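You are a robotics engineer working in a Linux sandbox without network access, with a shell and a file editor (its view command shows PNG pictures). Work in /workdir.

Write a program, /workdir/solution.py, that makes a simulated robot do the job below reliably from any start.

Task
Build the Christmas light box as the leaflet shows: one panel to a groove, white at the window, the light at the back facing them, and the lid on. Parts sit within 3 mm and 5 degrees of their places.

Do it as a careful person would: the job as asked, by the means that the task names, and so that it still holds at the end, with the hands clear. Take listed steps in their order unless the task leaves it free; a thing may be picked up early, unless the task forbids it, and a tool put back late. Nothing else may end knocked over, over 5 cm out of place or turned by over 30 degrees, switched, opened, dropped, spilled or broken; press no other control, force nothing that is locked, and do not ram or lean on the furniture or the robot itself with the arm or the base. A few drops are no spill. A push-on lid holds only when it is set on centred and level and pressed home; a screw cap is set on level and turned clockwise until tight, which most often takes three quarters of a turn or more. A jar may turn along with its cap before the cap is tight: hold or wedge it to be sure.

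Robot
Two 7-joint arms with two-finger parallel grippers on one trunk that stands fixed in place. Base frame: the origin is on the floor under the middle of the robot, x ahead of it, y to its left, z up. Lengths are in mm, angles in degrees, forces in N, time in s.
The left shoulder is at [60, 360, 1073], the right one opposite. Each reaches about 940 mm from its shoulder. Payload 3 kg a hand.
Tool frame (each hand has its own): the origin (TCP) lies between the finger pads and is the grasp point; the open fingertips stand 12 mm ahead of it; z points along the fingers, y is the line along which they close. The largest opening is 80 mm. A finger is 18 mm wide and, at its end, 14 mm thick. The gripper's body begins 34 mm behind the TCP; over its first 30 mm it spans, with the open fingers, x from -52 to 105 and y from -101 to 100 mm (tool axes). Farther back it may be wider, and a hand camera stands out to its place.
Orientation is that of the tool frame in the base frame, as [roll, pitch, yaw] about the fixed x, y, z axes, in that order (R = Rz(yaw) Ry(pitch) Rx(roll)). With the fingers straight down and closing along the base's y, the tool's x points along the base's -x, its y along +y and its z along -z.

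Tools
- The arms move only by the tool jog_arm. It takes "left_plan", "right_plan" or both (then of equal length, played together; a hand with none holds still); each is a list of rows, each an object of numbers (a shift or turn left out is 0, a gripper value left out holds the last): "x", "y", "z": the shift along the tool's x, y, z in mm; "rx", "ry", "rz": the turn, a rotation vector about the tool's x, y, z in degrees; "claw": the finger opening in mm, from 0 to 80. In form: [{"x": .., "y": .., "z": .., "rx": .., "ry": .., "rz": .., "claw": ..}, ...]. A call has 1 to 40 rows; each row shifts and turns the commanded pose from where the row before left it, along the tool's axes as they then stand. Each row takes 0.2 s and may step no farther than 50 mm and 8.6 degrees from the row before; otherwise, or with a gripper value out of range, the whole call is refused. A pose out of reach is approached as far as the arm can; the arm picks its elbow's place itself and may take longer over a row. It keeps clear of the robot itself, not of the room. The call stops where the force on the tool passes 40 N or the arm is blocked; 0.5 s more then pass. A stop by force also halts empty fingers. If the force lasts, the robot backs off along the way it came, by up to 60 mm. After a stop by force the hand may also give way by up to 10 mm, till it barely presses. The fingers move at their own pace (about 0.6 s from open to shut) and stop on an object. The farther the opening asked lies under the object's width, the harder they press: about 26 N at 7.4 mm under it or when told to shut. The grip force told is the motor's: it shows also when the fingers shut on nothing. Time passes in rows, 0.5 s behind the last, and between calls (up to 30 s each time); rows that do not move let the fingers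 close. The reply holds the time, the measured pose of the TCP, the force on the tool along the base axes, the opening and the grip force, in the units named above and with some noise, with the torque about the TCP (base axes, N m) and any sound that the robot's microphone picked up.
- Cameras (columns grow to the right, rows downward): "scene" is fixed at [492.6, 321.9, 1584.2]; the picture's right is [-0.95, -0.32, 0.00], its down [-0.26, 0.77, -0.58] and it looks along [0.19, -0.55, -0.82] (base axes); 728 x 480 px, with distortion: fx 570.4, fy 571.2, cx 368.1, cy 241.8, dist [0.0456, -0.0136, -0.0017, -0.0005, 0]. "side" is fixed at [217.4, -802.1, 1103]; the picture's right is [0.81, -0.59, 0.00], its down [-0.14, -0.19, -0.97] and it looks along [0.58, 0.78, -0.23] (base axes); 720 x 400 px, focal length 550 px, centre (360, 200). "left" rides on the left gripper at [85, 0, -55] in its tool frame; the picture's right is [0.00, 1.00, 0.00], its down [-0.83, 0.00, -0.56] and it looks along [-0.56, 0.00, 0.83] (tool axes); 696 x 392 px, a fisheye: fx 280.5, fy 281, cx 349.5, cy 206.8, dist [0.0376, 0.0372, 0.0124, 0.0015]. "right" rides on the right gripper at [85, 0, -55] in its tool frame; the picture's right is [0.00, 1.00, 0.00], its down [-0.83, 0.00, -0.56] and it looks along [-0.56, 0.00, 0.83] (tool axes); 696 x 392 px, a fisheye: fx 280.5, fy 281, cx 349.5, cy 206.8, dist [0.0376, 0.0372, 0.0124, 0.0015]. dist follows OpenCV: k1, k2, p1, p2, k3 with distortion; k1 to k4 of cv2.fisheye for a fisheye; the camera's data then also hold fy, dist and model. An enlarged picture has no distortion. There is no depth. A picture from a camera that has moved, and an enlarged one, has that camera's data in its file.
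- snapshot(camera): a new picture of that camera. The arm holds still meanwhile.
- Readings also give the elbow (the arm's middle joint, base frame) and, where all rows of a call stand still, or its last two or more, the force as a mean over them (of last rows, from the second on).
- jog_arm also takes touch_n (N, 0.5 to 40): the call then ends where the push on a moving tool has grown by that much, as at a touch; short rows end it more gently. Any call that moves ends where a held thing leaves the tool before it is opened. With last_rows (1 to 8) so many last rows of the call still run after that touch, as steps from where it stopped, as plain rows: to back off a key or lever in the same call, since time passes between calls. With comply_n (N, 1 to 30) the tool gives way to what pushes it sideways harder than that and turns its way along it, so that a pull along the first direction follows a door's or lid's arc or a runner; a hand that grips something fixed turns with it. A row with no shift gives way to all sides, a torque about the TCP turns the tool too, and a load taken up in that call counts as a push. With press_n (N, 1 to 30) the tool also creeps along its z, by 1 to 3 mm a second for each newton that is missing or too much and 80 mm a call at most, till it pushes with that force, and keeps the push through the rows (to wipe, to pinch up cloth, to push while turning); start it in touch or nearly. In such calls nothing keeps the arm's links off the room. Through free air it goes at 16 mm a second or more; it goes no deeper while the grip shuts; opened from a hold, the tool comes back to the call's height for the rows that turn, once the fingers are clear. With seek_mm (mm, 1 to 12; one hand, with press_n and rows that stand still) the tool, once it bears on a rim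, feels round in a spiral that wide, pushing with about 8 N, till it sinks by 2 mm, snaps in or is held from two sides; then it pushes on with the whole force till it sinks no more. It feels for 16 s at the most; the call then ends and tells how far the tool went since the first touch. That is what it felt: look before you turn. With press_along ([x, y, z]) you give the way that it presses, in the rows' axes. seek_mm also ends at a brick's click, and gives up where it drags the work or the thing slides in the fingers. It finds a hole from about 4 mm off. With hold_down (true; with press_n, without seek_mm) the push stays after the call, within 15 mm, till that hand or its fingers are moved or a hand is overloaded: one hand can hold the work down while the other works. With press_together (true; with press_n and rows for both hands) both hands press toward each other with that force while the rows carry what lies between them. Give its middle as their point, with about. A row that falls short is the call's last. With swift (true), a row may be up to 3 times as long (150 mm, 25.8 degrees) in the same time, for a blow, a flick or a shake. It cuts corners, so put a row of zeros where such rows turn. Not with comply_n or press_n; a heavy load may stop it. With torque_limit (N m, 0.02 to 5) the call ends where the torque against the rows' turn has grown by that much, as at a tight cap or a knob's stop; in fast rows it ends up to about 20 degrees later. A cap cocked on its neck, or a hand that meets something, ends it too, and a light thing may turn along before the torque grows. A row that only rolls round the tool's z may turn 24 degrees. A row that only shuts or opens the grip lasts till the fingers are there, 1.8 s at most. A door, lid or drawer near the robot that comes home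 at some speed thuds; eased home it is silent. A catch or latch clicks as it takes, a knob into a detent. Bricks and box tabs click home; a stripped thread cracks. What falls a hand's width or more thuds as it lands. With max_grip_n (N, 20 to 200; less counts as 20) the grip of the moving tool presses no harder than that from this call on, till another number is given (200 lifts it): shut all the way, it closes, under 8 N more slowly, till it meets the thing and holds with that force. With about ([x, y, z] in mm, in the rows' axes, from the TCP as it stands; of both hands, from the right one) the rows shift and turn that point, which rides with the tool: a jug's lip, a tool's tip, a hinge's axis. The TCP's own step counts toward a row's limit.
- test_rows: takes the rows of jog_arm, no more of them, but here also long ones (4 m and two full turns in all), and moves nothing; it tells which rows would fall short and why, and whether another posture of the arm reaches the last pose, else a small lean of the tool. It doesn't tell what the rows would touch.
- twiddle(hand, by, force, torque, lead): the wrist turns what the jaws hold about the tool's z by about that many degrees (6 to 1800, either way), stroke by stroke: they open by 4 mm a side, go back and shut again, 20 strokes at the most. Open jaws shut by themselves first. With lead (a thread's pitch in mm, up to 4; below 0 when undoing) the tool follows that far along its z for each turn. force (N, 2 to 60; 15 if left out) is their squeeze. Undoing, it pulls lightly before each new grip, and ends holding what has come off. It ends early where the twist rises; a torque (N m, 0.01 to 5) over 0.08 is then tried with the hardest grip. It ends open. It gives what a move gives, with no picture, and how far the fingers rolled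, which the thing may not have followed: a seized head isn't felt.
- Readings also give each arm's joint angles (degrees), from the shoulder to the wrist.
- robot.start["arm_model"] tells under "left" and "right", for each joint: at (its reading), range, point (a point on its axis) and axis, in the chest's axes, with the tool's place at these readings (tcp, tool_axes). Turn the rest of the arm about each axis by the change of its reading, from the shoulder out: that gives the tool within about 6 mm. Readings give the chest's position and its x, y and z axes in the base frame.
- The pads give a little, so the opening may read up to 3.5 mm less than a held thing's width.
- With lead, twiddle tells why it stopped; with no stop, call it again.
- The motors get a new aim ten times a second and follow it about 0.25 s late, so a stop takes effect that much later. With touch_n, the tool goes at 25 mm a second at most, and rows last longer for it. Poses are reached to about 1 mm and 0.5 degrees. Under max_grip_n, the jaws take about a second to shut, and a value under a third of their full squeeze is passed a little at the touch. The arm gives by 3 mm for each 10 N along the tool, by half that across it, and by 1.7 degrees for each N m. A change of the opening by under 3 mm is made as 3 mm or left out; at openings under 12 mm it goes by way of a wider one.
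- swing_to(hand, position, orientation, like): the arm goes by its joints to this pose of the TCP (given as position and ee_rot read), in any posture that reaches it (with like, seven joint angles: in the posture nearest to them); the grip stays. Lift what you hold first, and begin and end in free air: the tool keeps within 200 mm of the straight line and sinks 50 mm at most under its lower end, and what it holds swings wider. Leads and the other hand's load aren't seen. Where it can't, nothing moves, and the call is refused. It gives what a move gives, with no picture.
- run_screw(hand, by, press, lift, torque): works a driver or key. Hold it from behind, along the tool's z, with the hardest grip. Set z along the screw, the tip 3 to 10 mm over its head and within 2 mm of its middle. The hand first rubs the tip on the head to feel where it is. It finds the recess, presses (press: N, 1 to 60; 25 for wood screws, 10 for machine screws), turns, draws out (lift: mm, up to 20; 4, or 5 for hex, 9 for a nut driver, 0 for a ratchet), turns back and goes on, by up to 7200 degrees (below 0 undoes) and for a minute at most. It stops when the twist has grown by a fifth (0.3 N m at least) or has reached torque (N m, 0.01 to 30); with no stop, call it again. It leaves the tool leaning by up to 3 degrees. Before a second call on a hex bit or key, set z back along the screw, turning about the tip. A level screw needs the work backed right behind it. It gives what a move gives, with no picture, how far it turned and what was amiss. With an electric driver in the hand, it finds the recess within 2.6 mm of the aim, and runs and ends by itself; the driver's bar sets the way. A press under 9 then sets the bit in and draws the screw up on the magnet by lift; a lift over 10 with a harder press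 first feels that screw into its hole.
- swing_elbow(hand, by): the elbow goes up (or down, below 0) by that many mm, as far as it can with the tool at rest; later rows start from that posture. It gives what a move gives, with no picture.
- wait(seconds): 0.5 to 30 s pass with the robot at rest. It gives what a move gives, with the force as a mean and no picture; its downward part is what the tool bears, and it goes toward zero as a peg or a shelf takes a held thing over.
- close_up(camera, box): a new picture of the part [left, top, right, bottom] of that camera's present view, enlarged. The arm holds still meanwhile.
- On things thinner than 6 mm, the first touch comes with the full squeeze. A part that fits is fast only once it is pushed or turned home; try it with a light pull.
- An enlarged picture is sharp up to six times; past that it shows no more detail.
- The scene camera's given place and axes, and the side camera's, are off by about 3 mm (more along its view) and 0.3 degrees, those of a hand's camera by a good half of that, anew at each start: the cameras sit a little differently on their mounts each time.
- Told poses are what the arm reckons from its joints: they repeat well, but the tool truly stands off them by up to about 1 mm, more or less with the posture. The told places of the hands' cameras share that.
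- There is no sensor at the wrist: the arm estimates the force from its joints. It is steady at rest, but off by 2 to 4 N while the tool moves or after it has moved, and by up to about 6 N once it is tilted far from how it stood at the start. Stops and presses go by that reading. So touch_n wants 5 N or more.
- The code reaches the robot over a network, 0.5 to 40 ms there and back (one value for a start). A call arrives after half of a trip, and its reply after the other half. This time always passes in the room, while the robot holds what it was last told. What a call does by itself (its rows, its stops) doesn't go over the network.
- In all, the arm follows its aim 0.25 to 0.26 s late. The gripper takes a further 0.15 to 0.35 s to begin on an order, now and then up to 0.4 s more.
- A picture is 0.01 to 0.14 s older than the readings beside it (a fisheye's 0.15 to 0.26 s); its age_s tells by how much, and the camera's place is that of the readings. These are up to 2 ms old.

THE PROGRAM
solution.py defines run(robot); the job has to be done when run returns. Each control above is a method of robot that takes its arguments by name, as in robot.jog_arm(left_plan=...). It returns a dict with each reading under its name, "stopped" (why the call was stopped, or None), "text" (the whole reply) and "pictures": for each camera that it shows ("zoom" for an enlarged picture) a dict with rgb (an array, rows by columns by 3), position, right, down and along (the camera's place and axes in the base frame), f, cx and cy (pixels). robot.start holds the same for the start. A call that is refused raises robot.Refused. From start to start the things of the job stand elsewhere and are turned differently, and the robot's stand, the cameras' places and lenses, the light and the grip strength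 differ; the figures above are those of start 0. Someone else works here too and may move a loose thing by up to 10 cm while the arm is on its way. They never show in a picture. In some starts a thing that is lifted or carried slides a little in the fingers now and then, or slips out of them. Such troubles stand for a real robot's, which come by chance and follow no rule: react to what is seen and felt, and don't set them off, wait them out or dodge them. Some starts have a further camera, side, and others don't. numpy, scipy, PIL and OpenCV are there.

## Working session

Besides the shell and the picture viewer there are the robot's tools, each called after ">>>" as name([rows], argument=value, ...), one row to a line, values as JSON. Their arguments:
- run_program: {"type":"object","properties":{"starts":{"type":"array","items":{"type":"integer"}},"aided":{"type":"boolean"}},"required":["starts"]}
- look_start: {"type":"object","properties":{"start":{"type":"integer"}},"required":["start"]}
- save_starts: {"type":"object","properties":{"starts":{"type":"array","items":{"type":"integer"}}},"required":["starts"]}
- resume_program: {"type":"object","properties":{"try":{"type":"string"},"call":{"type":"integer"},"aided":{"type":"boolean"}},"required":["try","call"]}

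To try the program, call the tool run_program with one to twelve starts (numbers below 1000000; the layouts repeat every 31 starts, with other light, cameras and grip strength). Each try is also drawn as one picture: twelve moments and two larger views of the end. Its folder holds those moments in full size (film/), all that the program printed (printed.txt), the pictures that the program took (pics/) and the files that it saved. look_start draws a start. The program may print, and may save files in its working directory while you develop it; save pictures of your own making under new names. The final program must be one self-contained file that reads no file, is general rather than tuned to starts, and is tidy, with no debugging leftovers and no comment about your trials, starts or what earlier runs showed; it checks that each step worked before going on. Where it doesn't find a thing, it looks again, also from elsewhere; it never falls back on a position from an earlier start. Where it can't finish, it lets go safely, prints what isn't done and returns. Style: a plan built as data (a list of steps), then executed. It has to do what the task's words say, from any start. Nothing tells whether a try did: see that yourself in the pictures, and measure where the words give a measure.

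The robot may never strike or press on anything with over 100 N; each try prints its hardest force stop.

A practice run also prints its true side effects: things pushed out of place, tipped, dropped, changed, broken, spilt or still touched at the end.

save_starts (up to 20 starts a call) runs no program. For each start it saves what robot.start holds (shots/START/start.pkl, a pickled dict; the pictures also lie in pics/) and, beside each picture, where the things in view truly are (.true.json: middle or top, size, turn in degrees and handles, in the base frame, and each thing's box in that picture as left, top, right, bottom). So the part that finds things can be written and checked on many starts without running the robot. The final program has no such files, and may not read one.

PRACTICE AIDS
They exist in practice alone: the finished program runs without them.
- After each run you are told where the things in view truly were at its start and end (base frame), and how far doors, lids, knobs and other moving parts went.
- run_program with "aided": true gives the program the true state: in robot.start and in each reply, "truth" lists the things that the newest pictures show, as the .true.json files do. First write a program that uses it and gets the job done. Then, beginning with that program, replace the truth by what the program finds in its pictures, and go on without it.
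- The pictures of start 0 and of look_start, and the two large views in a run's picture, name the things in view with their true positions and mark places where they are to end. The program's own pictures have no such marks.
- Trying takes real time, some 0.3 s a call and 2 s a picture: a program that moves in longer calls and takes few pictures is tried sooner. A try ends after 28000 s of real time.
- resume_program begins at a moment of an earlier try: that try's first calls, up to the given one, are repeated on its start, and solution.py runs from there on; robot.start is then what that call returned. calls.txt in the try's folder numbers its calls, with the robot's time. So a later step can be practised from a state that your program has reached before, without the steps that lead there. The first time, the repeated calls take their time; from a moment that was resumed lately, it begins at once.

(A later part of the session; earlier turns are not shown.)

```bash
cd /workdir; cat dev/s1.py
```

```text
"""Builds the Christmas light box: eight panels into their grooves, then the lid.

Lengths are in mm, angles in degrees. A flat pose is (x, y, yaw) on the table. In a thing's
own frame x runs along its width and y towards its back.
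"""
from collections import namedtuple
from copy import copy
from itertools import product

import cv2
import numpy as np
from scipy.ndimage import gaussian_filter
from scipy.optimize import linear_sum_assignment
from scipy.spatial.transform import Rotation

# ---------------------------------------------------------------------------- the kit

TABLE_Z = 740.0
RIM_Z = 838.0
HALF_INSIDE = 62.5
PANEL_WIDTH, PANEL_HEIGHT = 124.0, 92.0
PANEL_TOP = 839.0                       # of a panel in its stand
LID_ON_Z = 841.0                        # the lid's top when it sits on the case
SLOTS = (-99.0, -33.0, 33.0, 99.0)      # along a stand
WORK_AREA = (730, -170), (240, 390)     # middle and half size of the table's part that is searched
FARTHEST_X = 880.0                      # the leaflet stands behind this

# A colour is (ln R/G, ln B/G), less that of the table.
WOOD, RED, PALE = (0.41, -0.15), (1.45, 0.28), (0.23, 0.11)

Panel = namedtuple("Panel", "name colour groove solid thickness chamfer", defaults=[False, 2.0, 4.0])
PANELS = [                              # the leaflet's order, from the window to the back
    Panel("white snowman", PALE, -45.2),
    Panel("green fir", (-0.55, -0.33), -33.2),
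    Panel("red cottage", (1.35, 0.20), -21.2),
    Panel("gold deer", (0.51, -0.95), -9.2),
    Panel("teal forest", (-0.70, 0.09), 2.8),
    Panel("purple mountain", (0.35, 0.48), 14.8),
    Panel("blue sky", (-0.20, 0.65), 26.8, True),
    Panel("light", PALE, 43.4, True, 10.0, 1.0),
]


def rectangle(width, depth):
    """The four sides of a rectangle about the origin."""
    corners = np.array([(1, 1), (-1, 1), (-1, -1), (1, -1)]) * (width / 2, depth / 2)
    return np.stack([corners, np.roll(corners, -1, 0)], 1)


def rib_lines():
    """The edges of the ribs' tops, which tell the case's front from its back."""
    lines = []
    for side in (-1, 1):
        root, tip = side * HALF_INSIDE, side * (HALF_INSIDE - 6)
        for panel in PANELS[:7]:
            near, far = panel.groove + 3.85, panel.groove + 8.15
            lines += [[(root, near), (tip, near)], [(tip, near), (tip, far)], [(tip, far), (root, far)]]
    return np.array(lines)


Shape = namedtuple("Shape", "size top lines colour skirt", defaults=[0])
RIM = Shape((133, 112), RIM_Z, np.vstack([rectangle(133, 112), rectangle(125, 104)]), WOOD)
CASE = RIM._replace(lines=np.vstack([RIM.lines, rib_lines()]))
STAND = Shape((142, 240), 760.0, rectangle(142, 240), WOOD)
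LID = Shape((141, 120), 754.0, rectangle(141, 120), RED, 14)

# ---------------------------------------------------------------------------- geometry


def turn(vector):
    return Rotation.from_rotvec(np.asarray(vector, float), degrees=True).as_matrix()


def turn_between(first, second):
    """The rotation vector, in the first frame's axes, that leads to the second."""
    return Rotation.from_matrix(first.T @ second).as_rotvec(degrees=True)


def down(yaw, tilt=0.0):
    """Axes with z downward and x towards yaw; tilt lowers the +x side."""
    return turn([0, 0, yaw]) @ np.diag([1.0, -1.0, -1.0]) @ turn([0, -tilt, 0])


def yaw_of(axes):
    return np.degrees(np.arctan2(axes[1, 0], axes[0, 0]))


def wrap(angle, period=360.0):
    return (angle + period / 2) % period - period / 2


def on(pose, x, y, z):
    """Points of a thing's own frame in the base frame; everything broadcasts."""
    c, s = np.cos(np.radians(pose[2])), np.sin(np.radians(pose[2]))
    return np.stack(np.broadcast_arrays(pose[0] + c * x - s * y, pose[1] + s * x + c * y, z), -1)


def along_lines(lines, spacing):
    """Evenly spread points on these lines, each with its line's direction."""
    points, directions = [], []
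    for start, end in lines:
        length = np.linalg.norm(end - start)
        count = max(1, round(length / spacing))
        points.append(start + np.outer((np.arange(count) + 0.5) / count, end - start))
        directions.append(np.tile((end - start) / length, (count, 1)))
    return np.vstack(points), np.vstack(directions)


# ---------------------------------------------------------------------------- seeing


class View:
    """A picture from the hand's camera, with the hand as it stood."""

    def __init__(self, picture, position, axes, opening):
        self.image = cv2.GaussianBlur(np.asarray(picture["rgb"], np.float32), (0, 0), 0.7)
        self.origin = np.array(picture["position"], float)
        self.frame = np.array([picture[k] for k in ("right", "down", "along")], float)
        self.focal = np.array([picture["f"], picture.get("fy", picture["f"])])
        self.centre = np.array([picture["cx"], picture["cy"]])
        self.fisheye = picture["dist"] if picture.get("model") == "fisheye" else None
        self.position, self.axes, self.opening = position, axes, opening
        self.clear = np.zeros(self.image.shape[:2], np.uint8)
        self.clear[4:-4, 4:-4] = 1
        if self.fisheye is not None:
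            self.clear &= cv2.circle(np.zeros_like(self.clear), self.centre.astype(int), 335, 1, -1)

    def cover(self, outline):
        """Marks the part of the picture that a held thing hides."""
        polygon = [self.project(outline).round().astype(np.int32)]
        cv2.fillPoly(self.clear, polygon, 0)
        cv2.polylines(self.clear, polygon, True, 0, 9)

    def project(self, points):
        ray = (points - self.origin) @ self.frame.T
        if self.fisheye is None:
            scale = 1 / np.maximum(ray[..., 2], 1e-3)
        else:
            radius = np.hypot(ray[..., 0], ray[..., 1]) + 1e-9
            angle = np.arctan2(radius, ray[..., 2])
            scale = angle * np.polyval([*self.fisheye[::-1], 1], angle ** 2) / radius
        return ray[..., :2] * scale[..., None] * self.focal + self.centre

    def shows(self, points):
        """Whether the points lie in the picture and are not behind the gripper."""
        pixels = np.clip(self.project(points), 0, np.array(self.clear.shape[::-1]) - 1).astype(int)
        inside = self.clear[pixels[..., 1], pixels[..., 0]] > 0
        eye = (self.origin - self.position) @ self.axes
        ray = (points - self.origin) @ self.axes
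        hit = eye + ray * ((10 - eye[0]) / np.minimum(ray[..., :1], -1e-6))    # on the fingers' flank
        finger = (hit[..., 2] < 16) & (np.abs(hit[..., 1]) < self.opening / 2 + 20 + np.maximum(0, -hit[..., 2]))
        return inside & ~finger & (hit[..., 2] > -26)

    def read(self, pixels):
        flat = pixels.reshape(-1, pixels.shape[-2], 2).astype(np.float32)
        colours = cv2.remap(self.image, flat, None, cv2.INTER_LINEAR, borderMode=cv2.BORDER_REPLICATE)
        return colours.reshape(*pixels.shape[:-1], 3)

    def colours(self, points):
        return self.read(self.project(points))


def chroma(colours):
    logs = np.log(colours + 2)
    return logs[..., ::2] - logs[..., 1:2]


def likeness(colours, table, colour, spread=0.12):
    """From 0 to 1: how well these pixels match one of the kit's colours."""
    miss = np.linalg.norm(chroma(colours) - table - colour, axis=-1)
    return np.exp(-0.5 * (miss / (spread + 0.15 * np.linalg.norm(colour))) ** 2)


def kinds(colours, table):
    """How far each pixel belongs to each of the panels rather than to wood, table or the others."""
    known = np.array([panel.colour for panel in PANELS[:7]] + [WOOD, (0, 0)])
    miss = np.linalg.norm((chroma(colours) - table)[..., None, :] - known, axis=-1)
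    weights = 1 / ((miss / (0.5 + np.linalg.norm(known, axis=1))) ** 4 + 1e-3)
    return (weights / weights.sum(-1, keepdims=True))[..., [0, 1, 2, 3, 4, 5, 6, 0]]


def level_grid(centre, half, step, z):
    xs, ys = (centre[i] + step * np.arange(-round(half[i] / step), round(half[i] / step) + 1) for i in (0, 1))
    return np.stack(np.broadcast_arrays(xs[:, None], ys, z), -1)


def table_colour(views, centre, half):
    """The chroma of the green table top in this light."""
    grid = level_grid(centre, half, 5, TABLE_Z)
    seen = np.vstack([chroma(view.colours(grid))[view.shows(grid)] for view in views])
    return np.median(seen[(seen[:, 0] < -0.08) & (seen[:, 0] > -0.45) & (seen[:, 1] < 0.05)], 0)


def table_front(views, table):
    """The x of the table's front edge."""
    grid = level_grid((600, WORK_AREA[0][1]), (150, 300), 3, TABLE_Z)
    green = np.max([likeness(view.colours(grid), table, (0, 0), 0.08) * view.shows(grid) for view in views], 0)
    return grid[np.argmax(green.mean(1) > 0.3), 0, 0]


def search(views, shape, centre, half, yaws, step, table=None):
    """Scores every place within half of centre by how well the shape's top edges fit the views.

    With the table's colour given, the shape's own colour counts as well. Returns the
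    best flat pose at each place, and its score.
    """
    reach = round((np.hypot(*shape.size) / 2 + 14) / step)
    grid = level_grid(centre, np.array(half) + reach * step, step, shape.top)
    field, count = np.zeros((*grid.shape[:2], 3), np.float32), np.zeros(grid.shape[:2], np.float32)
    for view in views:
        colours, shown = view.colours(grid), view.shows(grid)
        dx, dy = np.gradient(np.sqrt(colours), axis=(0, 1))
        doubled = np.stack([(dx * dx - dy * dy).sum(-1), 2 * (dx * dy).sum(-1)], -1)   # twice the edge's angle
        strength = np.linalg.norm(doubled, axis=-1, keepdims=True) + 1e-9
        field[..., :2] += doubled / (strength + 0.3 * np.sqrt(strength * step)) * shown[..., None]
        if table is not None:
            field[..., 2] += likeness(colours, table, shape.colour) * shown
        count += shown
    field /= np.maximum(count, (len(views) + 1) / 2)[..., None]

    points, directions = along_lines(shape.lines, step / 2)
    within, beyond = (along_lines(rectangle(*np.add(shape.size, more)), step / 2)[0] for more in (-6, 16))
    scores = []
    for yaw in yaws:
        kernel = np.zeros((2 * reach + 1, 2 * reach + 1, 3), np.float32)
        normal = 2 * (np.arctan2(directions[:, 1], directions[:, 0]) + np.radians(yaw + 90))
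        for channel, spots, weight in ((0, points, np.cos(normal)), (1, points, np.sin(normal)),
                                       (2, within, 0.7), (2, beyond, -0.7)):
            cells = np.round(on((0, 0, yaw), *spots.T, 0) / step).astype(int) + reach
            np.add.at(kernel, (cells[:, 0], cells[:, 1], channel), weight / len(spots))
        scores.append(cv2.matchTemplate(field, kernel, cv2.TM_CCORR))
    poses = grid[reach:-reach, reach:-reach].copy()
    poses[..., 2] = np.asarray(yaws)[np.argmax(scores, 0)]
    return poses.reshape(-1, 3), np.max(scores, 0).ravel()


def nearest_edges(view, points, directions, reach):
    """For each point of an outline, the picture's strongest edge across it within reach pixels.

    Returns the pixels found, the outline's normals there and a weight from 0 to 1.
    """
    pixels = view.project(points)
    tangents = view.project(points + 0.1 * directions) - pixels
    tangents /= np.linalg.norm(tangents, axis=-1, keepdims=True) + 1e-12
    normals = tangents[:, ::-1] * (1, -1)
    offsets = np.arange(-reach - 1, reach + 1.1, 0.5)
    across = pixels[:, None] + offsets[:, None] * normals[:, None]
    profile = sum(view.read(across + shift * tangents[:, None]) for shift in (-1, 0, 1)) / 3
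    slope = np.linalg.norm(profile[:, 2:] - profile[:, :-2], axis=-1)
    before, peak, after = slope[:, :-2], slope[:, 1:-1], slope[:, 2:]
    merit = peak * (peak >= before) * (peak >= after) * np.exp(-(offsets[2:-2] / reach) ** 2)
    best = (np.arange(len(points)), merit.argmax(1))
    bend = np.maximum(2 * peak - before - after, 1e-6)[best]
    offset = offsets[2:-2][best[1]] + 0.25 * np.clip((after - before)[best] / bend, -1, 1)
    weight = np.clip((peak[best] - 2) / 4, 0, 1) * (merit[best] > 0)
    return pixels + offset[:, None] * normals, normals, weight


def adjust(misses, weight, values, guess, doubt):
    """Robust least squares: brings misses(values), in pixels, to zero near the guess."""
    for scale in (2.0, 1.0, 0.6, 0.6):
        miss = misses(values)
        slopes = np.stack([(misses(values + 1e-3 * unit) - miss) / 1e-3 for unit in np.diag(doubt)], 1)
        weighted = slopes.T * weight / (1 + (miss / scale) ** 2)
        values = values - doubt * np.linalg.solve(weighted @ slopes + np.eye(len(values)),
                                                  weighted @ miss + (values - guess) / doubt)
    return values


# A flat pose, the top's height, its rise in degrees along x and y, and the share of the edges that fit.
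Sighting = namedtuple("Sighting", "pose z slant share")


def fit_top(views, shape, pose, z, play=0.3, reaches=(4, 3, 2, 2), slant=(0, 0)):
    """Fits the shape's top edges to the views; the top may be off level by about play degrees.

    Where a view looks at a skirt from outside, the skirt's lower edge stands in for the upper.
    """
    spots, directions = along_lines(shape.lines, 2.0)
    outward = on((0, 0, pose[2] - 90), *directions.T, 0)
    drops = [shape.skirt * (((view.origin - on(pose, *spots.T, z)) * outward).sum(1) > 0) for view in views]
    guess, values = np.array([*pose, z, 0, 0], float), np.array([*pose, z, *slant], float)
    doubt = np.array([5, 5, 3, 4, play, play])

    def place(v):
        rise = np.radians(v[4:])
        return [on(v, *(spots + drop[:, None] * rise).T, v[3] + spots @ rise - drop) for drop in drops]

    for reach in reaches:
        lines = on((0, 0, values[2]), *directions.T, 0)
        found = [nearest_edges(view, points, lines, reach) for view, points in zip(views, place(values))]
        shown = np.concatenate([view.shows(points) for view, points in zip(views, place(values))])
        weight = np.concatenate([edges[2] for edges in found]) * shown

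        def misses(v):
            return np.concatenate([((view.project(points) - pixels) * normals).sum(1)
                                   for view, points, (pixels, normals, _) in zip(views, place(v), found)])

        values = adjust(misses, weight, values, guess, doubt)
    share = (weight * (np.abs(misses(values)) < 0.8)).sum() / max(shown.sum(), 0.3 * len(shown))
    return Sighting(values[:3], values[3], values[4:], share)


def track(view, shape, pose, table, half=10, swing=4):
    """Finds the shape near where it was last seen. The camera's mount is not exact, so three heights are tried."""
    sightings = []
    for z in shape.top + np.array([-3, 0, 3]):
        poses, scores = search([view], shape._replace(top=z), pose, (half, half),
                               pose[2] + np.arange(-swing, swing + 0.1), 0.7, table)
        sightings.append(fit_top([view], shape, poses[scores.argmax()], z))
    return max(sightings, key=lambda sighting: sighting.share)


def find(views, shape, table, count=1):
    """Up to count things of this shape anywhere in the work area, as flat poses."""
    poses, scores = search(views, shape, *WORK_AREA, np.arange(-180, 0, 2), 2, table)
    found = []
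    while len(found) < count and scores.max() > 0.55:
        pose = poses[scores.argmax()]
        found.append(fit_top(views, shape, pose, shape.top).pose)
        scores[np.linalg.norm(poses[:, :2] - pose[:2], axis=1) < min(shape.size)] = 0
    return found


def face_front(view, rim):
    """Turns a sighting of the rim so that its front is the window's side, as the ribs show; or None."""
    ribs = RIM._replace(top=rim.z, lines=rib_lines())
    poses = [rim.pose, rim.pose + (0, 0, 180)]
    scores = [search([view], ribs, pose, (0.5, 0.5), [pose[2]], 0.5)[1].max() for pose in poses]
    return rim._replace(pose=poses[np.argmax(scores)]) if np.ptp(scores) > 0.2 else None


def slot_contents(views, stand, slot, table):
    """For each panel, how much of its colour stands in this slot."""
    face = on(stand, np.arange(-60, 61, 3)[:, None], slot, np.arange(764, PANEL_TOP, 3)).reshape(-1, 3)
    normal = on((0, 0, stand[2]), 0, 1, 0)
    frontal = [view.shows(face) * ((face - view.origin) @ normal / ((face - view.origin) ** 2).sum(1)) ** 2
               for view in views]
    colours = np.vstack([view.colours(face) for view in views])
    return np.average(kinds(colours, table), 0, np.concatenate(frontal) + 1e-15)


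def edge_brightness(views, stand, slot):
    """The brightness of the darkest line along the top of what stands in this slot."""
    tops = on(stand, np.arange(-55, 56, 3), slot + np.arange(-6, 7)[:, None], PANEL_TOP)
    return min(np.median(np.concatenate([view.colours(top)[view.shows(top)] for view in views])) for top in tops)


def groove_filling(view, case, panel, table):
    """How much of the groove's length shows the panel's top edge, level with the rim."""
    strips = on(case.pose, np.arange(-54, 55, 2), panel.groove + np.arange(-3, 3.1, 0.5)[:, None], case.z - 1)
    return kinds(view.colours(strips), table)[..., PANELS.index(panel)].mean(1).max()


def box_outline(view, centre, axes, size):
    """The edges that bound a box in this view, as lines in the box's own frame."""
    corners = np.array([(x, y, z) for x in (-.5, .5) for y in (-.5, .5) for z in (-.5, .5)]) * size
    pixels = view.project(centre + corners @ axes.T).astype(np.float32)
    hull = corners[cv2.convexHull(pixels, returnPoints=False).ravel()]
    return np.stack([hull, np.roll(hull, -1, 0)], 1)


def strip_end(view, end, inner, across):
    """The first sharp change of colour on the way out from inner past the strip's end.

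    Where, off the expected place, the strip only gets brighter and goes on, a shadow ends.
    Returns the pixel, the way's direction and whether there is such a change.
    """
    tip, root, left, right = view.project(np.array([end, inner, end - across / 2, end + across / 2]))
    way = (tip - root) / np.linalg.norm(tip - root)
    offsets = np.arange(-150, 110, 0.7)
    path = tip + offsets[:, None] * way
    half = np.linalg.norm(right - left) / 2
    lanes = np.array([-half - 5, *np.linspace(-0.5, 0.5, 5) * half, half + 5])
    colours = view.read(path + lanes[:, None, None] * way[::-1] * (1, -1)) + 6
    middle = colours[1:-1].mean(0)
    brightness = np.linalg.norm(middle, axis=1)
    hue, shade = middle / brightness[:, None], np.log(brightness)
    ridge = np.linalg.norm(middle - colours[::6], axis=-1).min(0) / brightness
    at = np.arange(15, len(path) - 15)
    rise = shade[at + 3] - shade[at - 3]
    goes_on = np.clip((ridge[at + 7] + ridge[at + 11] + ridge[at + 15]) / 0.3, 0, 1)
    shadow = goes_on * (rise > 0) * (np.abs(offsets[at]) > 6)
    sharp = np.clip(np.sign(rise) * (1.5 * rise - (shade[at + 9] - shade[at - 9]) / 2), 0, np.abs(rise))
    tint = np.maximum(np.linalg.norm(hue[at + 3] - hue[at - 3], axis=1) - 0.15 * rise * shadow, 0)
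    change = np.hypot(tint, 0.5 * sharp * (1 - shadow))
    change /= max(0.05, 4 * np.median(change[:100])) * (1 + (offsets[at] / 60) ** 2)
    change *= np.minimum(ridge[at - 7], ridge[at - 15]) > 0.04      # only a strip that is seen can end
    first = np.argmax(change > 1)
    peak = first + change[first:first + 7].argmax()
    return path[at[peak]], way, change[peak] > 1


# The middle of a held thing's top, and its axes, in the hand's frame.
Hold = namedtuple("Hold", "top axes")


def fit_held_panel(view, end_views, panel, gripped, last):
    """Fits the outline of the held panel, which the hand's camera sees edge-on as a strip.

    gripped is the hold that the hand took, last the one that was last seen. The strip's sides
    give the panel's place across; its ends, the far top corner and the near foot, tell how the
    panel lies between the pads. Returns the hold now, and the share of the sides that fits.
    """
    top, axes = view.position + view.axes @ gripped.top, view.axes @ gripped.axes
    slid, turned_by = (last.top - gripped.top) @ gripped.axes, turn_between(gripped.axes, last.axes)
    size = np.array([PANEL_WIDTH, panel.thickness, PANEL_HEIGHT])
    doubt = np.array([1.5, 2, 4, 1, 2, 1, 0.03, 0.3])      # shift, turn, thickness (share), blur (pixels)
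    ends = np.array([(-0.5, 0, -0.5), (0.5, 0, 0.5 - panel.chamfer / PANEL_HEIGHT)]) * size
    corner = np.array([0.5, 0, -0.5]) * size

    def pose(v):
        turned = axes @ turn(v[3:6])
        return top + axes @ v[:3] + turned[:, 2] * size[2] / 2, turned

    def place(v, spots):
        middle, turned = pose(v)
        return middle + spots * (1, 1 + v[6], 1) @ turned.T

    def sides(v):
        lines = box_outline(view, *pose(v), size)
        spots, directions = along_lines(lines[lines[:, 0, 1] == lines[:, 1, 1]], 0.25)
        rows = view.project(place(v, spots))[:, 1] // 2
        keep = (np.diff(rows, prepend=0) != 0) & (np.linalg.norm(spots[:, None] - ends, axis=2).min(1) > 12)
        return spots[keep], directions[keep]

    def contrast(v):
        pixels = view.project(place(v, sides(v)[0]))
        return np.minimum(np.linalg.norm(view.read(pixels + (1, 0)) - view.read(pixels - (1, 0)), axis=1), 25).mean()

    values = max((np.array([slid[0], y, slid[2] + z, lean, turned_by[1], 0, 0, 0]) for y in np.arange(-3.6, 3.7, 0.2)
                  for z in (-3, 0, 3, 7) for lean in (-0.5, 0, 0.5)), key=contrast)
    values[2] = slid[2]
    for reach in (5, 4, 3, 2, 2):
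        spots, directions = sides(values)
        pixels, normals, weight = nearest_edges(view, place(values, spots), directions @ pose(values)[1].T, reach)
        tips = [strip_end(close, *place(values, np.array([end, corner])), axes[:, 1] * panel.thickness)
                for close, end in zip(end_views, ends)]

        def misses(v):
            beside = ((view.project(place(v, spots)) - pixels) * normals).sum(1)
            beyond = [(close.project(end) - tip[0]) @ tip[1]
                      for close, end, tip in zip(end_views, place(v, ends), tips)]
            return np.append(beside + v[7] * np.sign(normals[:, 0] * spots[:, 1]), np.divide(beyond, 50))

        trust = [400 * (tip[2] and reach < 5) for tip in tips]
        values = adjust(misses, np.append(0.1 * weight, trust), values, np.zeros(8), doubt)
    view.cover(place(values, box_outline(view, *pose(values), size)[:, 0]))
    share = np.mean(weight * (np.abs(misses(values)[:len(spots)]) < 1))
    return Hold(gripped.top + gripped.axes @ values[:3], gripped.axes @ turn(values[3:6])), share


def far_end_shift(view, panel, hold):
    """By how many mm the held panel's far top corner is off the place where the hold has it."""
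    top, axes = view.position + view.axes @ hold.top, view.axes @ hold.axes
    end, corner = top + np.outer((-0.5, 0.5), axes[:, 0]) * PANEL_WIDTH
    pixel, way, found = strip_end(view, end, corner, axes[:, 1] * panel.thickness)
    return found * abs((view.project(end) - pixel) @ way) * ((end - view.origin) @ view.frame[2]) / view.focal[0]


def fit_lid(view, pose, z, table):
    """Fits the lid, which may be off level: first to the border of what is red, then to the picture's own edges."""
    red = copy(view)
    red.image = np.dstack([cv2.GaussianBlur(np.float32(100 * likeness(view.image, table, RED)), (0, 0), 1.5)] * 3)
    starts = [Sighting(pose, z, (0, 0), 0)]
    starts += [fit_top([red], LID, pose, z - sag, 2, (24, 16, 8, 4)) for sag in (0, 4, 8)]
    return max((fit_top([view], LID, start.pose, start.z, 2, (3, 2, 2), start.slant) for start in starts),
               key=lambda sighting: sighting.share)


def colour_cloud(views, panel, table, grid):
    """For each point in space, how far the views agree that it has the panel's colour."""
    total, count = np.zeros(grid.shape[:-1]), np.zeros(grid.shape[:-1])
    for view in views:
        marked, shown = copy(view), view.shows(grid)
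        marked.image = np.float32(kinds(view.image, table)[..., [PANELS.index(panel)] * 3])
        total += marked.colours(grid)[..., 0] * shown
        count += shown
    return (total / np.maximum(count, len(views) / 2)) ** 2


def locate_panel(views, panel, table, near, upright):
    """Finds a loose panel in any attitude near this place; upright are its axes as last known.

    Random poses are improved step by step until the panel's border has its colour and the
    surroundings have not. Returns its top, its axes and how clearly it shows, from 0 to 1;
    its foot and one side may be hidden.
    """
    step, counts, random = 2.5, (140, 140, 84), np.random.default_rng(0)
    origin = np.append(near[:2] - step * counts[0] / 2, TABLE_Z - 10)
    grid = origin + step * np.moveaxis(np.indices(counts), 0, -1)
    cloud = colour_cloud(views, panel, table, grid)
    rings = np.array([rectangle(PANEL_WIDTH + more, PANEL_HEIGHT + more) for more in (-8, 8, -34)])
    spots = np.insert(np.linspace(rings[..., 0, :], rings[..., 1, :], 12, axis=2), 1, 0, axis=-1)

    def contrasts(field, middles, frames):
        """Across the foot, a side, the top and the other side; and across the top of the window."""
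        cells = (middles[:, None] + spots.reshape(-1, 3) @ frames.transpose(0, 2, 1) - origin) / step + 0.5
        cells = np.clip(cells, 0, np.array(counts) - 1).astype(int)
        border, outside, inside = field[tuple(cells.T)].reshape(*spots.shape[:3], -1).mean(2)
        return np.vstack([border - outside, border[2] - inside[2] * (not panel.solid)])

    def merit(field, middles, frames):
        likely = (np.linalg.norm((middles - near)[:, :2], axis=1) < 130) & (middles[:, 0] < FARTHEST_X)
        likely &= (middles[:, 2] > origin[2]) & (middles[:, 2] < RIM_Z + 0.6 * PANEL_HEIGHT)
        return contrasts(field, middles, frames).mean(0) * likely

    frames = upright @ turn(random.normal(size=(30000, 3)) * random.choice((20, 90), (30000, 1)))
    anchors = random.choice(grid.reshape(-1, 3), len(frames), p=cloud.ravel() ** 2 / (cloud ** 2).sum())
    middles = anchors - np.einsum("nij,nj->ni", frames, random.choice(spots[0].reshape(-1, 3), len(frames)))
    for blur, keep, rounds in ((1.5, 1500, 40), (1.2, 400, 60), (0.8, 60, 300), (0.6, 10, 300)):
        field = gaussian_filter(cloud, blur)
        merits = merit(field, middles, frames)
        middles, frames, merits = (values[merits.argsort()[-keep:]] for values in (middles, frames, merits))
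        for _ in range(rounds):
            shifts, twists = 3 * blur * random.random((keep, 1)) * random.normal(size=(2, keep, 3))
            tried = middles + shifts, frames @ turn(twists)
            gain = merit(field, *tried) - merits
            middles[gain > 0], frames[gain > 0] = tried[0][gain > 0], tried[1][gain > 0]
            merits += np.maximum(gain, 0)
    middle = middles[merits.argmax()]
    twins = frames[merits.argmax()] * np.array([(1, 1, 1), (-1, -1, 1), (-1, 1, -1), (1, -1, -1)])[:, None]
    liking = merit(field, np.tile(middle, (4, 1)), twins) + 0.05 * (twins * upright).sum((1, 2))
    axes = twins[liking.argmax()]
    return middle - axes[:, 2] * PANEL_HEIGHT / 2, axes, np.sort(contrasts(field, middle[None], axes[None])[1:, 0])[1]
```

```bash
cd /workdir; cat dev/s2.py
```

```text
# ---------------------------------------------------------------------------- the arms

SHOULDER = np.array([60.0, -360.0, 1073.0])     # of the right arm, which does the work
TOUCH = 8                                       # N; a push that ends a careful move


class Setback(Exception):
    """A step did not work out. It is tried again after a fresh look at the table."""


def spare_reach(position, axes):
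    """How much farther the right arm could still stretch in this pose."""
    wrist = position - 207 * axes[:, 2] - SHOULDER
    ahead = wrist @ axes[:, 2]
    return 719.4 - np.hypot(np.sqrt(wrist @ wrist - ahead ** 2) - 88, ahead)


def wrist_yaw(position, axes):
    """The hand's yaw, counted on from the middle of the gap in the last joint's range; and that middle."""
    gap = np.degrees(np.arctan2(*(position - SHOULDER)[1::-1])) + 45
    return gap + (yaw_of(axes) - gap) % 360, gap


def reaches(position, axes, spare):
    yaw, gap = wrist_yaw(position, axes)
    return spare_reach(position, axes) >= spare and abs(yaw - gap - 180) <= 158 - spare / 2


def within_reach(position, axes, spare=10):
    """The pose, drawn towards the shoulder where the arm is too short for it."""
    back = (SHOULDER - position) * (1, 1, 0)
    return position + back / np.linalg.norm(back) * max(0, spare - spare_reach(position, axes)), axes


class Arm:
    def __init__(self, robot, side):
        self.robot, self.side = robot, side
        self.read(robot.start)

    def read(self, reply):
        self.position = np.array(reply[f"{self.side}_position"], float)
        self.axes = Rotation.from_euler("xyz", reply[f"{self.side}_ee_rot"], degrees=True).as_matrix()
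        self.opening = reply[f"{self.side}_width"]

    def jog(self, rows, **options):
        """Plays the rows; returns why they were stopped, or None."""
        for first in range(0, len(rows), 40):
            try:
                reply = self.robot.jog_arm(**{f"{self.side}_plan": rows[first:first + 40]}, **options)
            except self.robot.Refused as refusal:
                raise Setback(f"a move was refused ({refusal})") from refusal
            self.read(reply)
            if reply["stopped"]:
                return reply["stopped"]
        return None

    def rows(self, way, step, swing):
        """Rows through these poses, of at most step mm and swing degrees each."""
        rows, position, axes = [], self.position, self.axes
        for goal, goal_axes in way:
            shift, twist = goal - position, turn_between(axes, goal_axes)
            count = int(max(np.linalg.norm(shift) / step, np.linalg.norm(twist) / swing)) + 1
            for done in range(count):
                row = np.append(shift @ axes @ turn(twist * done / count), twist) / count
                rows.append(dict(zip(("x", "y", "z", "rx", "ry", "rz"), row.tolist())))
            position, axes = goal, goal_axes
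        return rows

    def move(self, *way, step=40, swing=8, claw=None, **options):
        rows = self.rows(way, step, swing) + [{"x": 0}]
        if claw is not None:
            rows[0]["claw"] = claw
        stop = self.jog(rows, **options)
        if stop:
            raise Setback(stop)
        if np.linalg.norm(self.position - way[-1][0]) > 6:
            raise Setback("the hand did not get to its place")

    def feel(self, *way, step=4, swing=2, force=TOUCH):
        """Moves slowly until the hand meets something; tells whether it did."""
        return bool(self.jog(self.rows(way, step, swing), touch_n=force))

    def travel(self, position, axes, height, step=40, claw=None):
        """Rises to height, crosses over, turning the way round that the wrist allows, and comes down."""
        ends = [(self.position, self.axes), (position, axes)]
        marks = np.array([[*place[:2], max(place[2], height), wrist_yaw(place, frame)[0],
                           *turn_between(down(yaw_of(frame)), frame)] for place, frame in ends])
        change = marks[1] - marks[0]
        count = int(max(np.linalg.norm(change[:3]) / (step - 2), np.linalg.norm(change[3:]) / 7.5)) + 1
        way = [(mark[:3], down(mark[3]) @ turn(mark[4:])) for mark in np.linspace(*marks, count + 1)]
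        self.move(*(within_reach(*pose, 4) for pose in way), (position, axes), step=step, claw=claw)

    def rise(self, height, **options):
        self.move(within_reach(np.append(self.position[:2], max(height, self.position[2])), self.axes, 1), **options)

    def holding(self, top, axes):
        """The hold on a thing that is now at this place, with these axes."""
        return Hold((top - self.position) @ self.axes, self.axes.T @ axes)

    def grip(self, opening):
        self.jog([{"claw": opening}])

    def look(self, box=None):
        """A picture from the hand's camera; with a box, that part of it enlarged."""
        if box is None:
            picture = self.robot.snapshot(camera=self.side)["pictures"][self.side]
        else:
            picture = self.robot.close_up(camera=self.side, box=box)["pictures"]["zoom"]
        return View(picture, self.position, self.axes, self.opening)


# ---------------------------------------------------------------------------- poses of the hand

TILT = 10                   # of the hand on a panel: gains reach and shows the camera the panel's near edge
ROLL = 4                    # of a panel on its way in, so that one corner enters first
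PANEL_GRIP_Z = 830.0
KNOB_GRIP_Z, KNOB_WIDTH = 767.0, 21.0
CLEAR_Z = 900.0             # the empty hand passes over everything at this height
CARRY_Z = 950.0             # and a held panel at this
RELEASE_Z = 854.0           # the fingertips stay just over the rim and the other panels
STRIP_BOX = [150, 0, 546, 392]      # the part of the picture with the held panel and the case
END_BOXES = [265, 330, 435, 392], [265, 0, 435, 150]        # with the panel's far top corner, and its near foot

# Where the hand takes a thing: x, y, z and yaw in the thing's frame, the hand's tilt, the width between the fingers.
Grip = namedtuple("Grip", "x y z yaw tilt width")
CASE_GRIPS = [Grip(x, y, 832, yaw + flip, 0, width) for flip in (0, 180)
              for x, y, yaw, width in [(0, -54, 0, 4), (0, 54, 0, 4), (-61.5, -3, 90, 10), (61.5, -3, 90, 10)]]


def panel_grip(panel, slot):
    return Grip(0, slot, PANEL_GRIP_Z, 0, TILT, panel.thickness)


def panel_hold(along=0, tilt=TILT):
    """The hold on a panel's top edge, so far along from its middle."""
    axes = turn([0, tilt, 0])
    return Hold(axes @ (-along, 0, PANEL_GRIP_Z - PANEL_TOP), axes)


RETRIEVAL_HOLDS = [panel_hold(), panel_hold(0, -10), *(panel_hold(along, along) for along in (30, -30, 50, -50))]


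def hand_on(pose, grip, above=0):
    return on(pose, grip.x, grip.y, grip.z + above), down(pose[2] + grip.yaw, grip.tilt)


def hand_holding(hold, top, axes):
    """The hand's pose that brings the held thing's top to this place, with these axes."""
    hand = axes @ hold.axes.T
    return top - hand @ hold.top, hand


def over_groove(case, rim, groove, hold, inset, height, roll):
    """The hand's pose with the panel's near bottom corner inset from the wall and at height over the rim."""
    axes = down(case[2], roll)
    corner = on(case, HALF_INSIDE - inset, groove, rim + height)
    return hand_holding(hold, corner - axes @ (PANEL_WIDTH / 2, 0, PANEL_HEIGHT), axes)


def case_in_reach(case, panels, spare):
    """Whether these panels and the lid can be put in place with the case standing so."""
    poses = [over_groove(case, RIM_Z, panel.groove, panel_hold(), 0, height, roll)
             for panel in panels[:1] + panels[-1:] for height, roll in ((18, ROLL), (-70, 0))]
    return all(reaches(*pose, spare) for pose in poses + [(on(case, 0, 0, CLEAR_Z), down(180))])


def panels_in_reach(stand, grips, spare):
    return all(reaches(*hand_on(stand, grip, above), spare) for grip in grips for above in (0, CARRY_Z - grip.z))


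def hand_points(opening):
    """Points all over the fingers and the front of the gripper's body, in the hand's frame."""
    fingers = [(x, side * y, z) for x, side, z in product((-9, 0, 9), (-1, 1), range(-32, 13, 4))
               for y in opening / 2 + np.linspace(0, 14 + max(0, -z), 9)]
    return np.array(fingers + list(product(range(-52, 106, 6), range(-101, 102, 6), range(-34, -95, -20))))


def plan_retrieval(panel, loose, slot, blocks):
    """A hold and an opening with which the hand can take a loose panel and stand it in its slot; or None.

    loose and slot are the panel's top and axes in the two places. The hand keeps off the
    blocks, each a footprint and the height of its top.
    """
    def free(position, axes, opening):
        points = position + hand_points(opening) @ axes.T
        hits = [(np.abs((points - (*pose[:2], 0)) @ down(pose[2]))[:, :2] < np.add(size, 4) / 2).all(1)
                & (points[:, 2] < height + 2) for (pose, size), height in blocks]
        return axes[2, 2] < -0.5 and reaches(position, axes, 4) and not np.any(hits)

    for room, hold in product((26, 12), RETRIEVAL_HOLDS):
        if all(free(*hand_holding(hold, *place), panel.thickness + room) for place in (loose, slot)):
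            return hold, panel.thickness + room
    return None


def part(pose, x, y, *size):
    """The footprint, a flat pose and a size, of a rectangle at this place in a thing's own frame."""
    return (*on(pose, x, y, 0)[:2], pose[2]), size


def corners(pose, size):
    return on(pose, *rectangle(*size)[:, 0].T, 0)


def clearance(first, second):
    """How far apart two footprints are at least."""
    gaps = []
    for (pose, size), other in ((first, second), (second, first)):
        spots = ((corners(*other) - (*pose[:2], 0)) @ down(pose[2]))[:, :2]
        gaps.append(np.maximum(spots.min(0), -spots.max(0)) - np.divide(size, 2))
    return np.max(gaps)


def plan_slide(thing, grips, others, turns, suits, front):
    """The shortest slide over the table to a pose that suits, as the poses on the way and a grip; or None.

    The thing keeps off the others, stays well behind the table's front edge and comes no
    nearer to the leaflet.
    """
    pose, size = thing.footprint
    back = corners(pose, size)[:, 0].max() + 4
    needed = [(other.footprint, min(5, clearance(thing.footprint, other.footprint) - 1)) for other in others]
    shifts = np.array(list(product(range(-160, 1, 5), range(-70, 71, 5), turns)))
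    for shift in shifts[np.linalg.norm(shifts * (1, 1.3, 1.5), axis=1).argsort()]:
        path = np.linspace(pose, pose + shift, 7)
        if path[-1, 0] < front + min(size) / 4 or not suits(path[-1]):
            continue
        if all(corners(place, size)[:, 0].max() <= back
               and all(clearance((place, size), other) >= gap for other, gap in needed) for place in path[::-1]):
            usable = [grip for grip in grips if all(reaches(*hand_on(place, grip), 8) for place in path)]
            if usable:
                return path, max(usable, key=lambda grip: spare_reach(*hand_on(pose, grip)))
    return None
```

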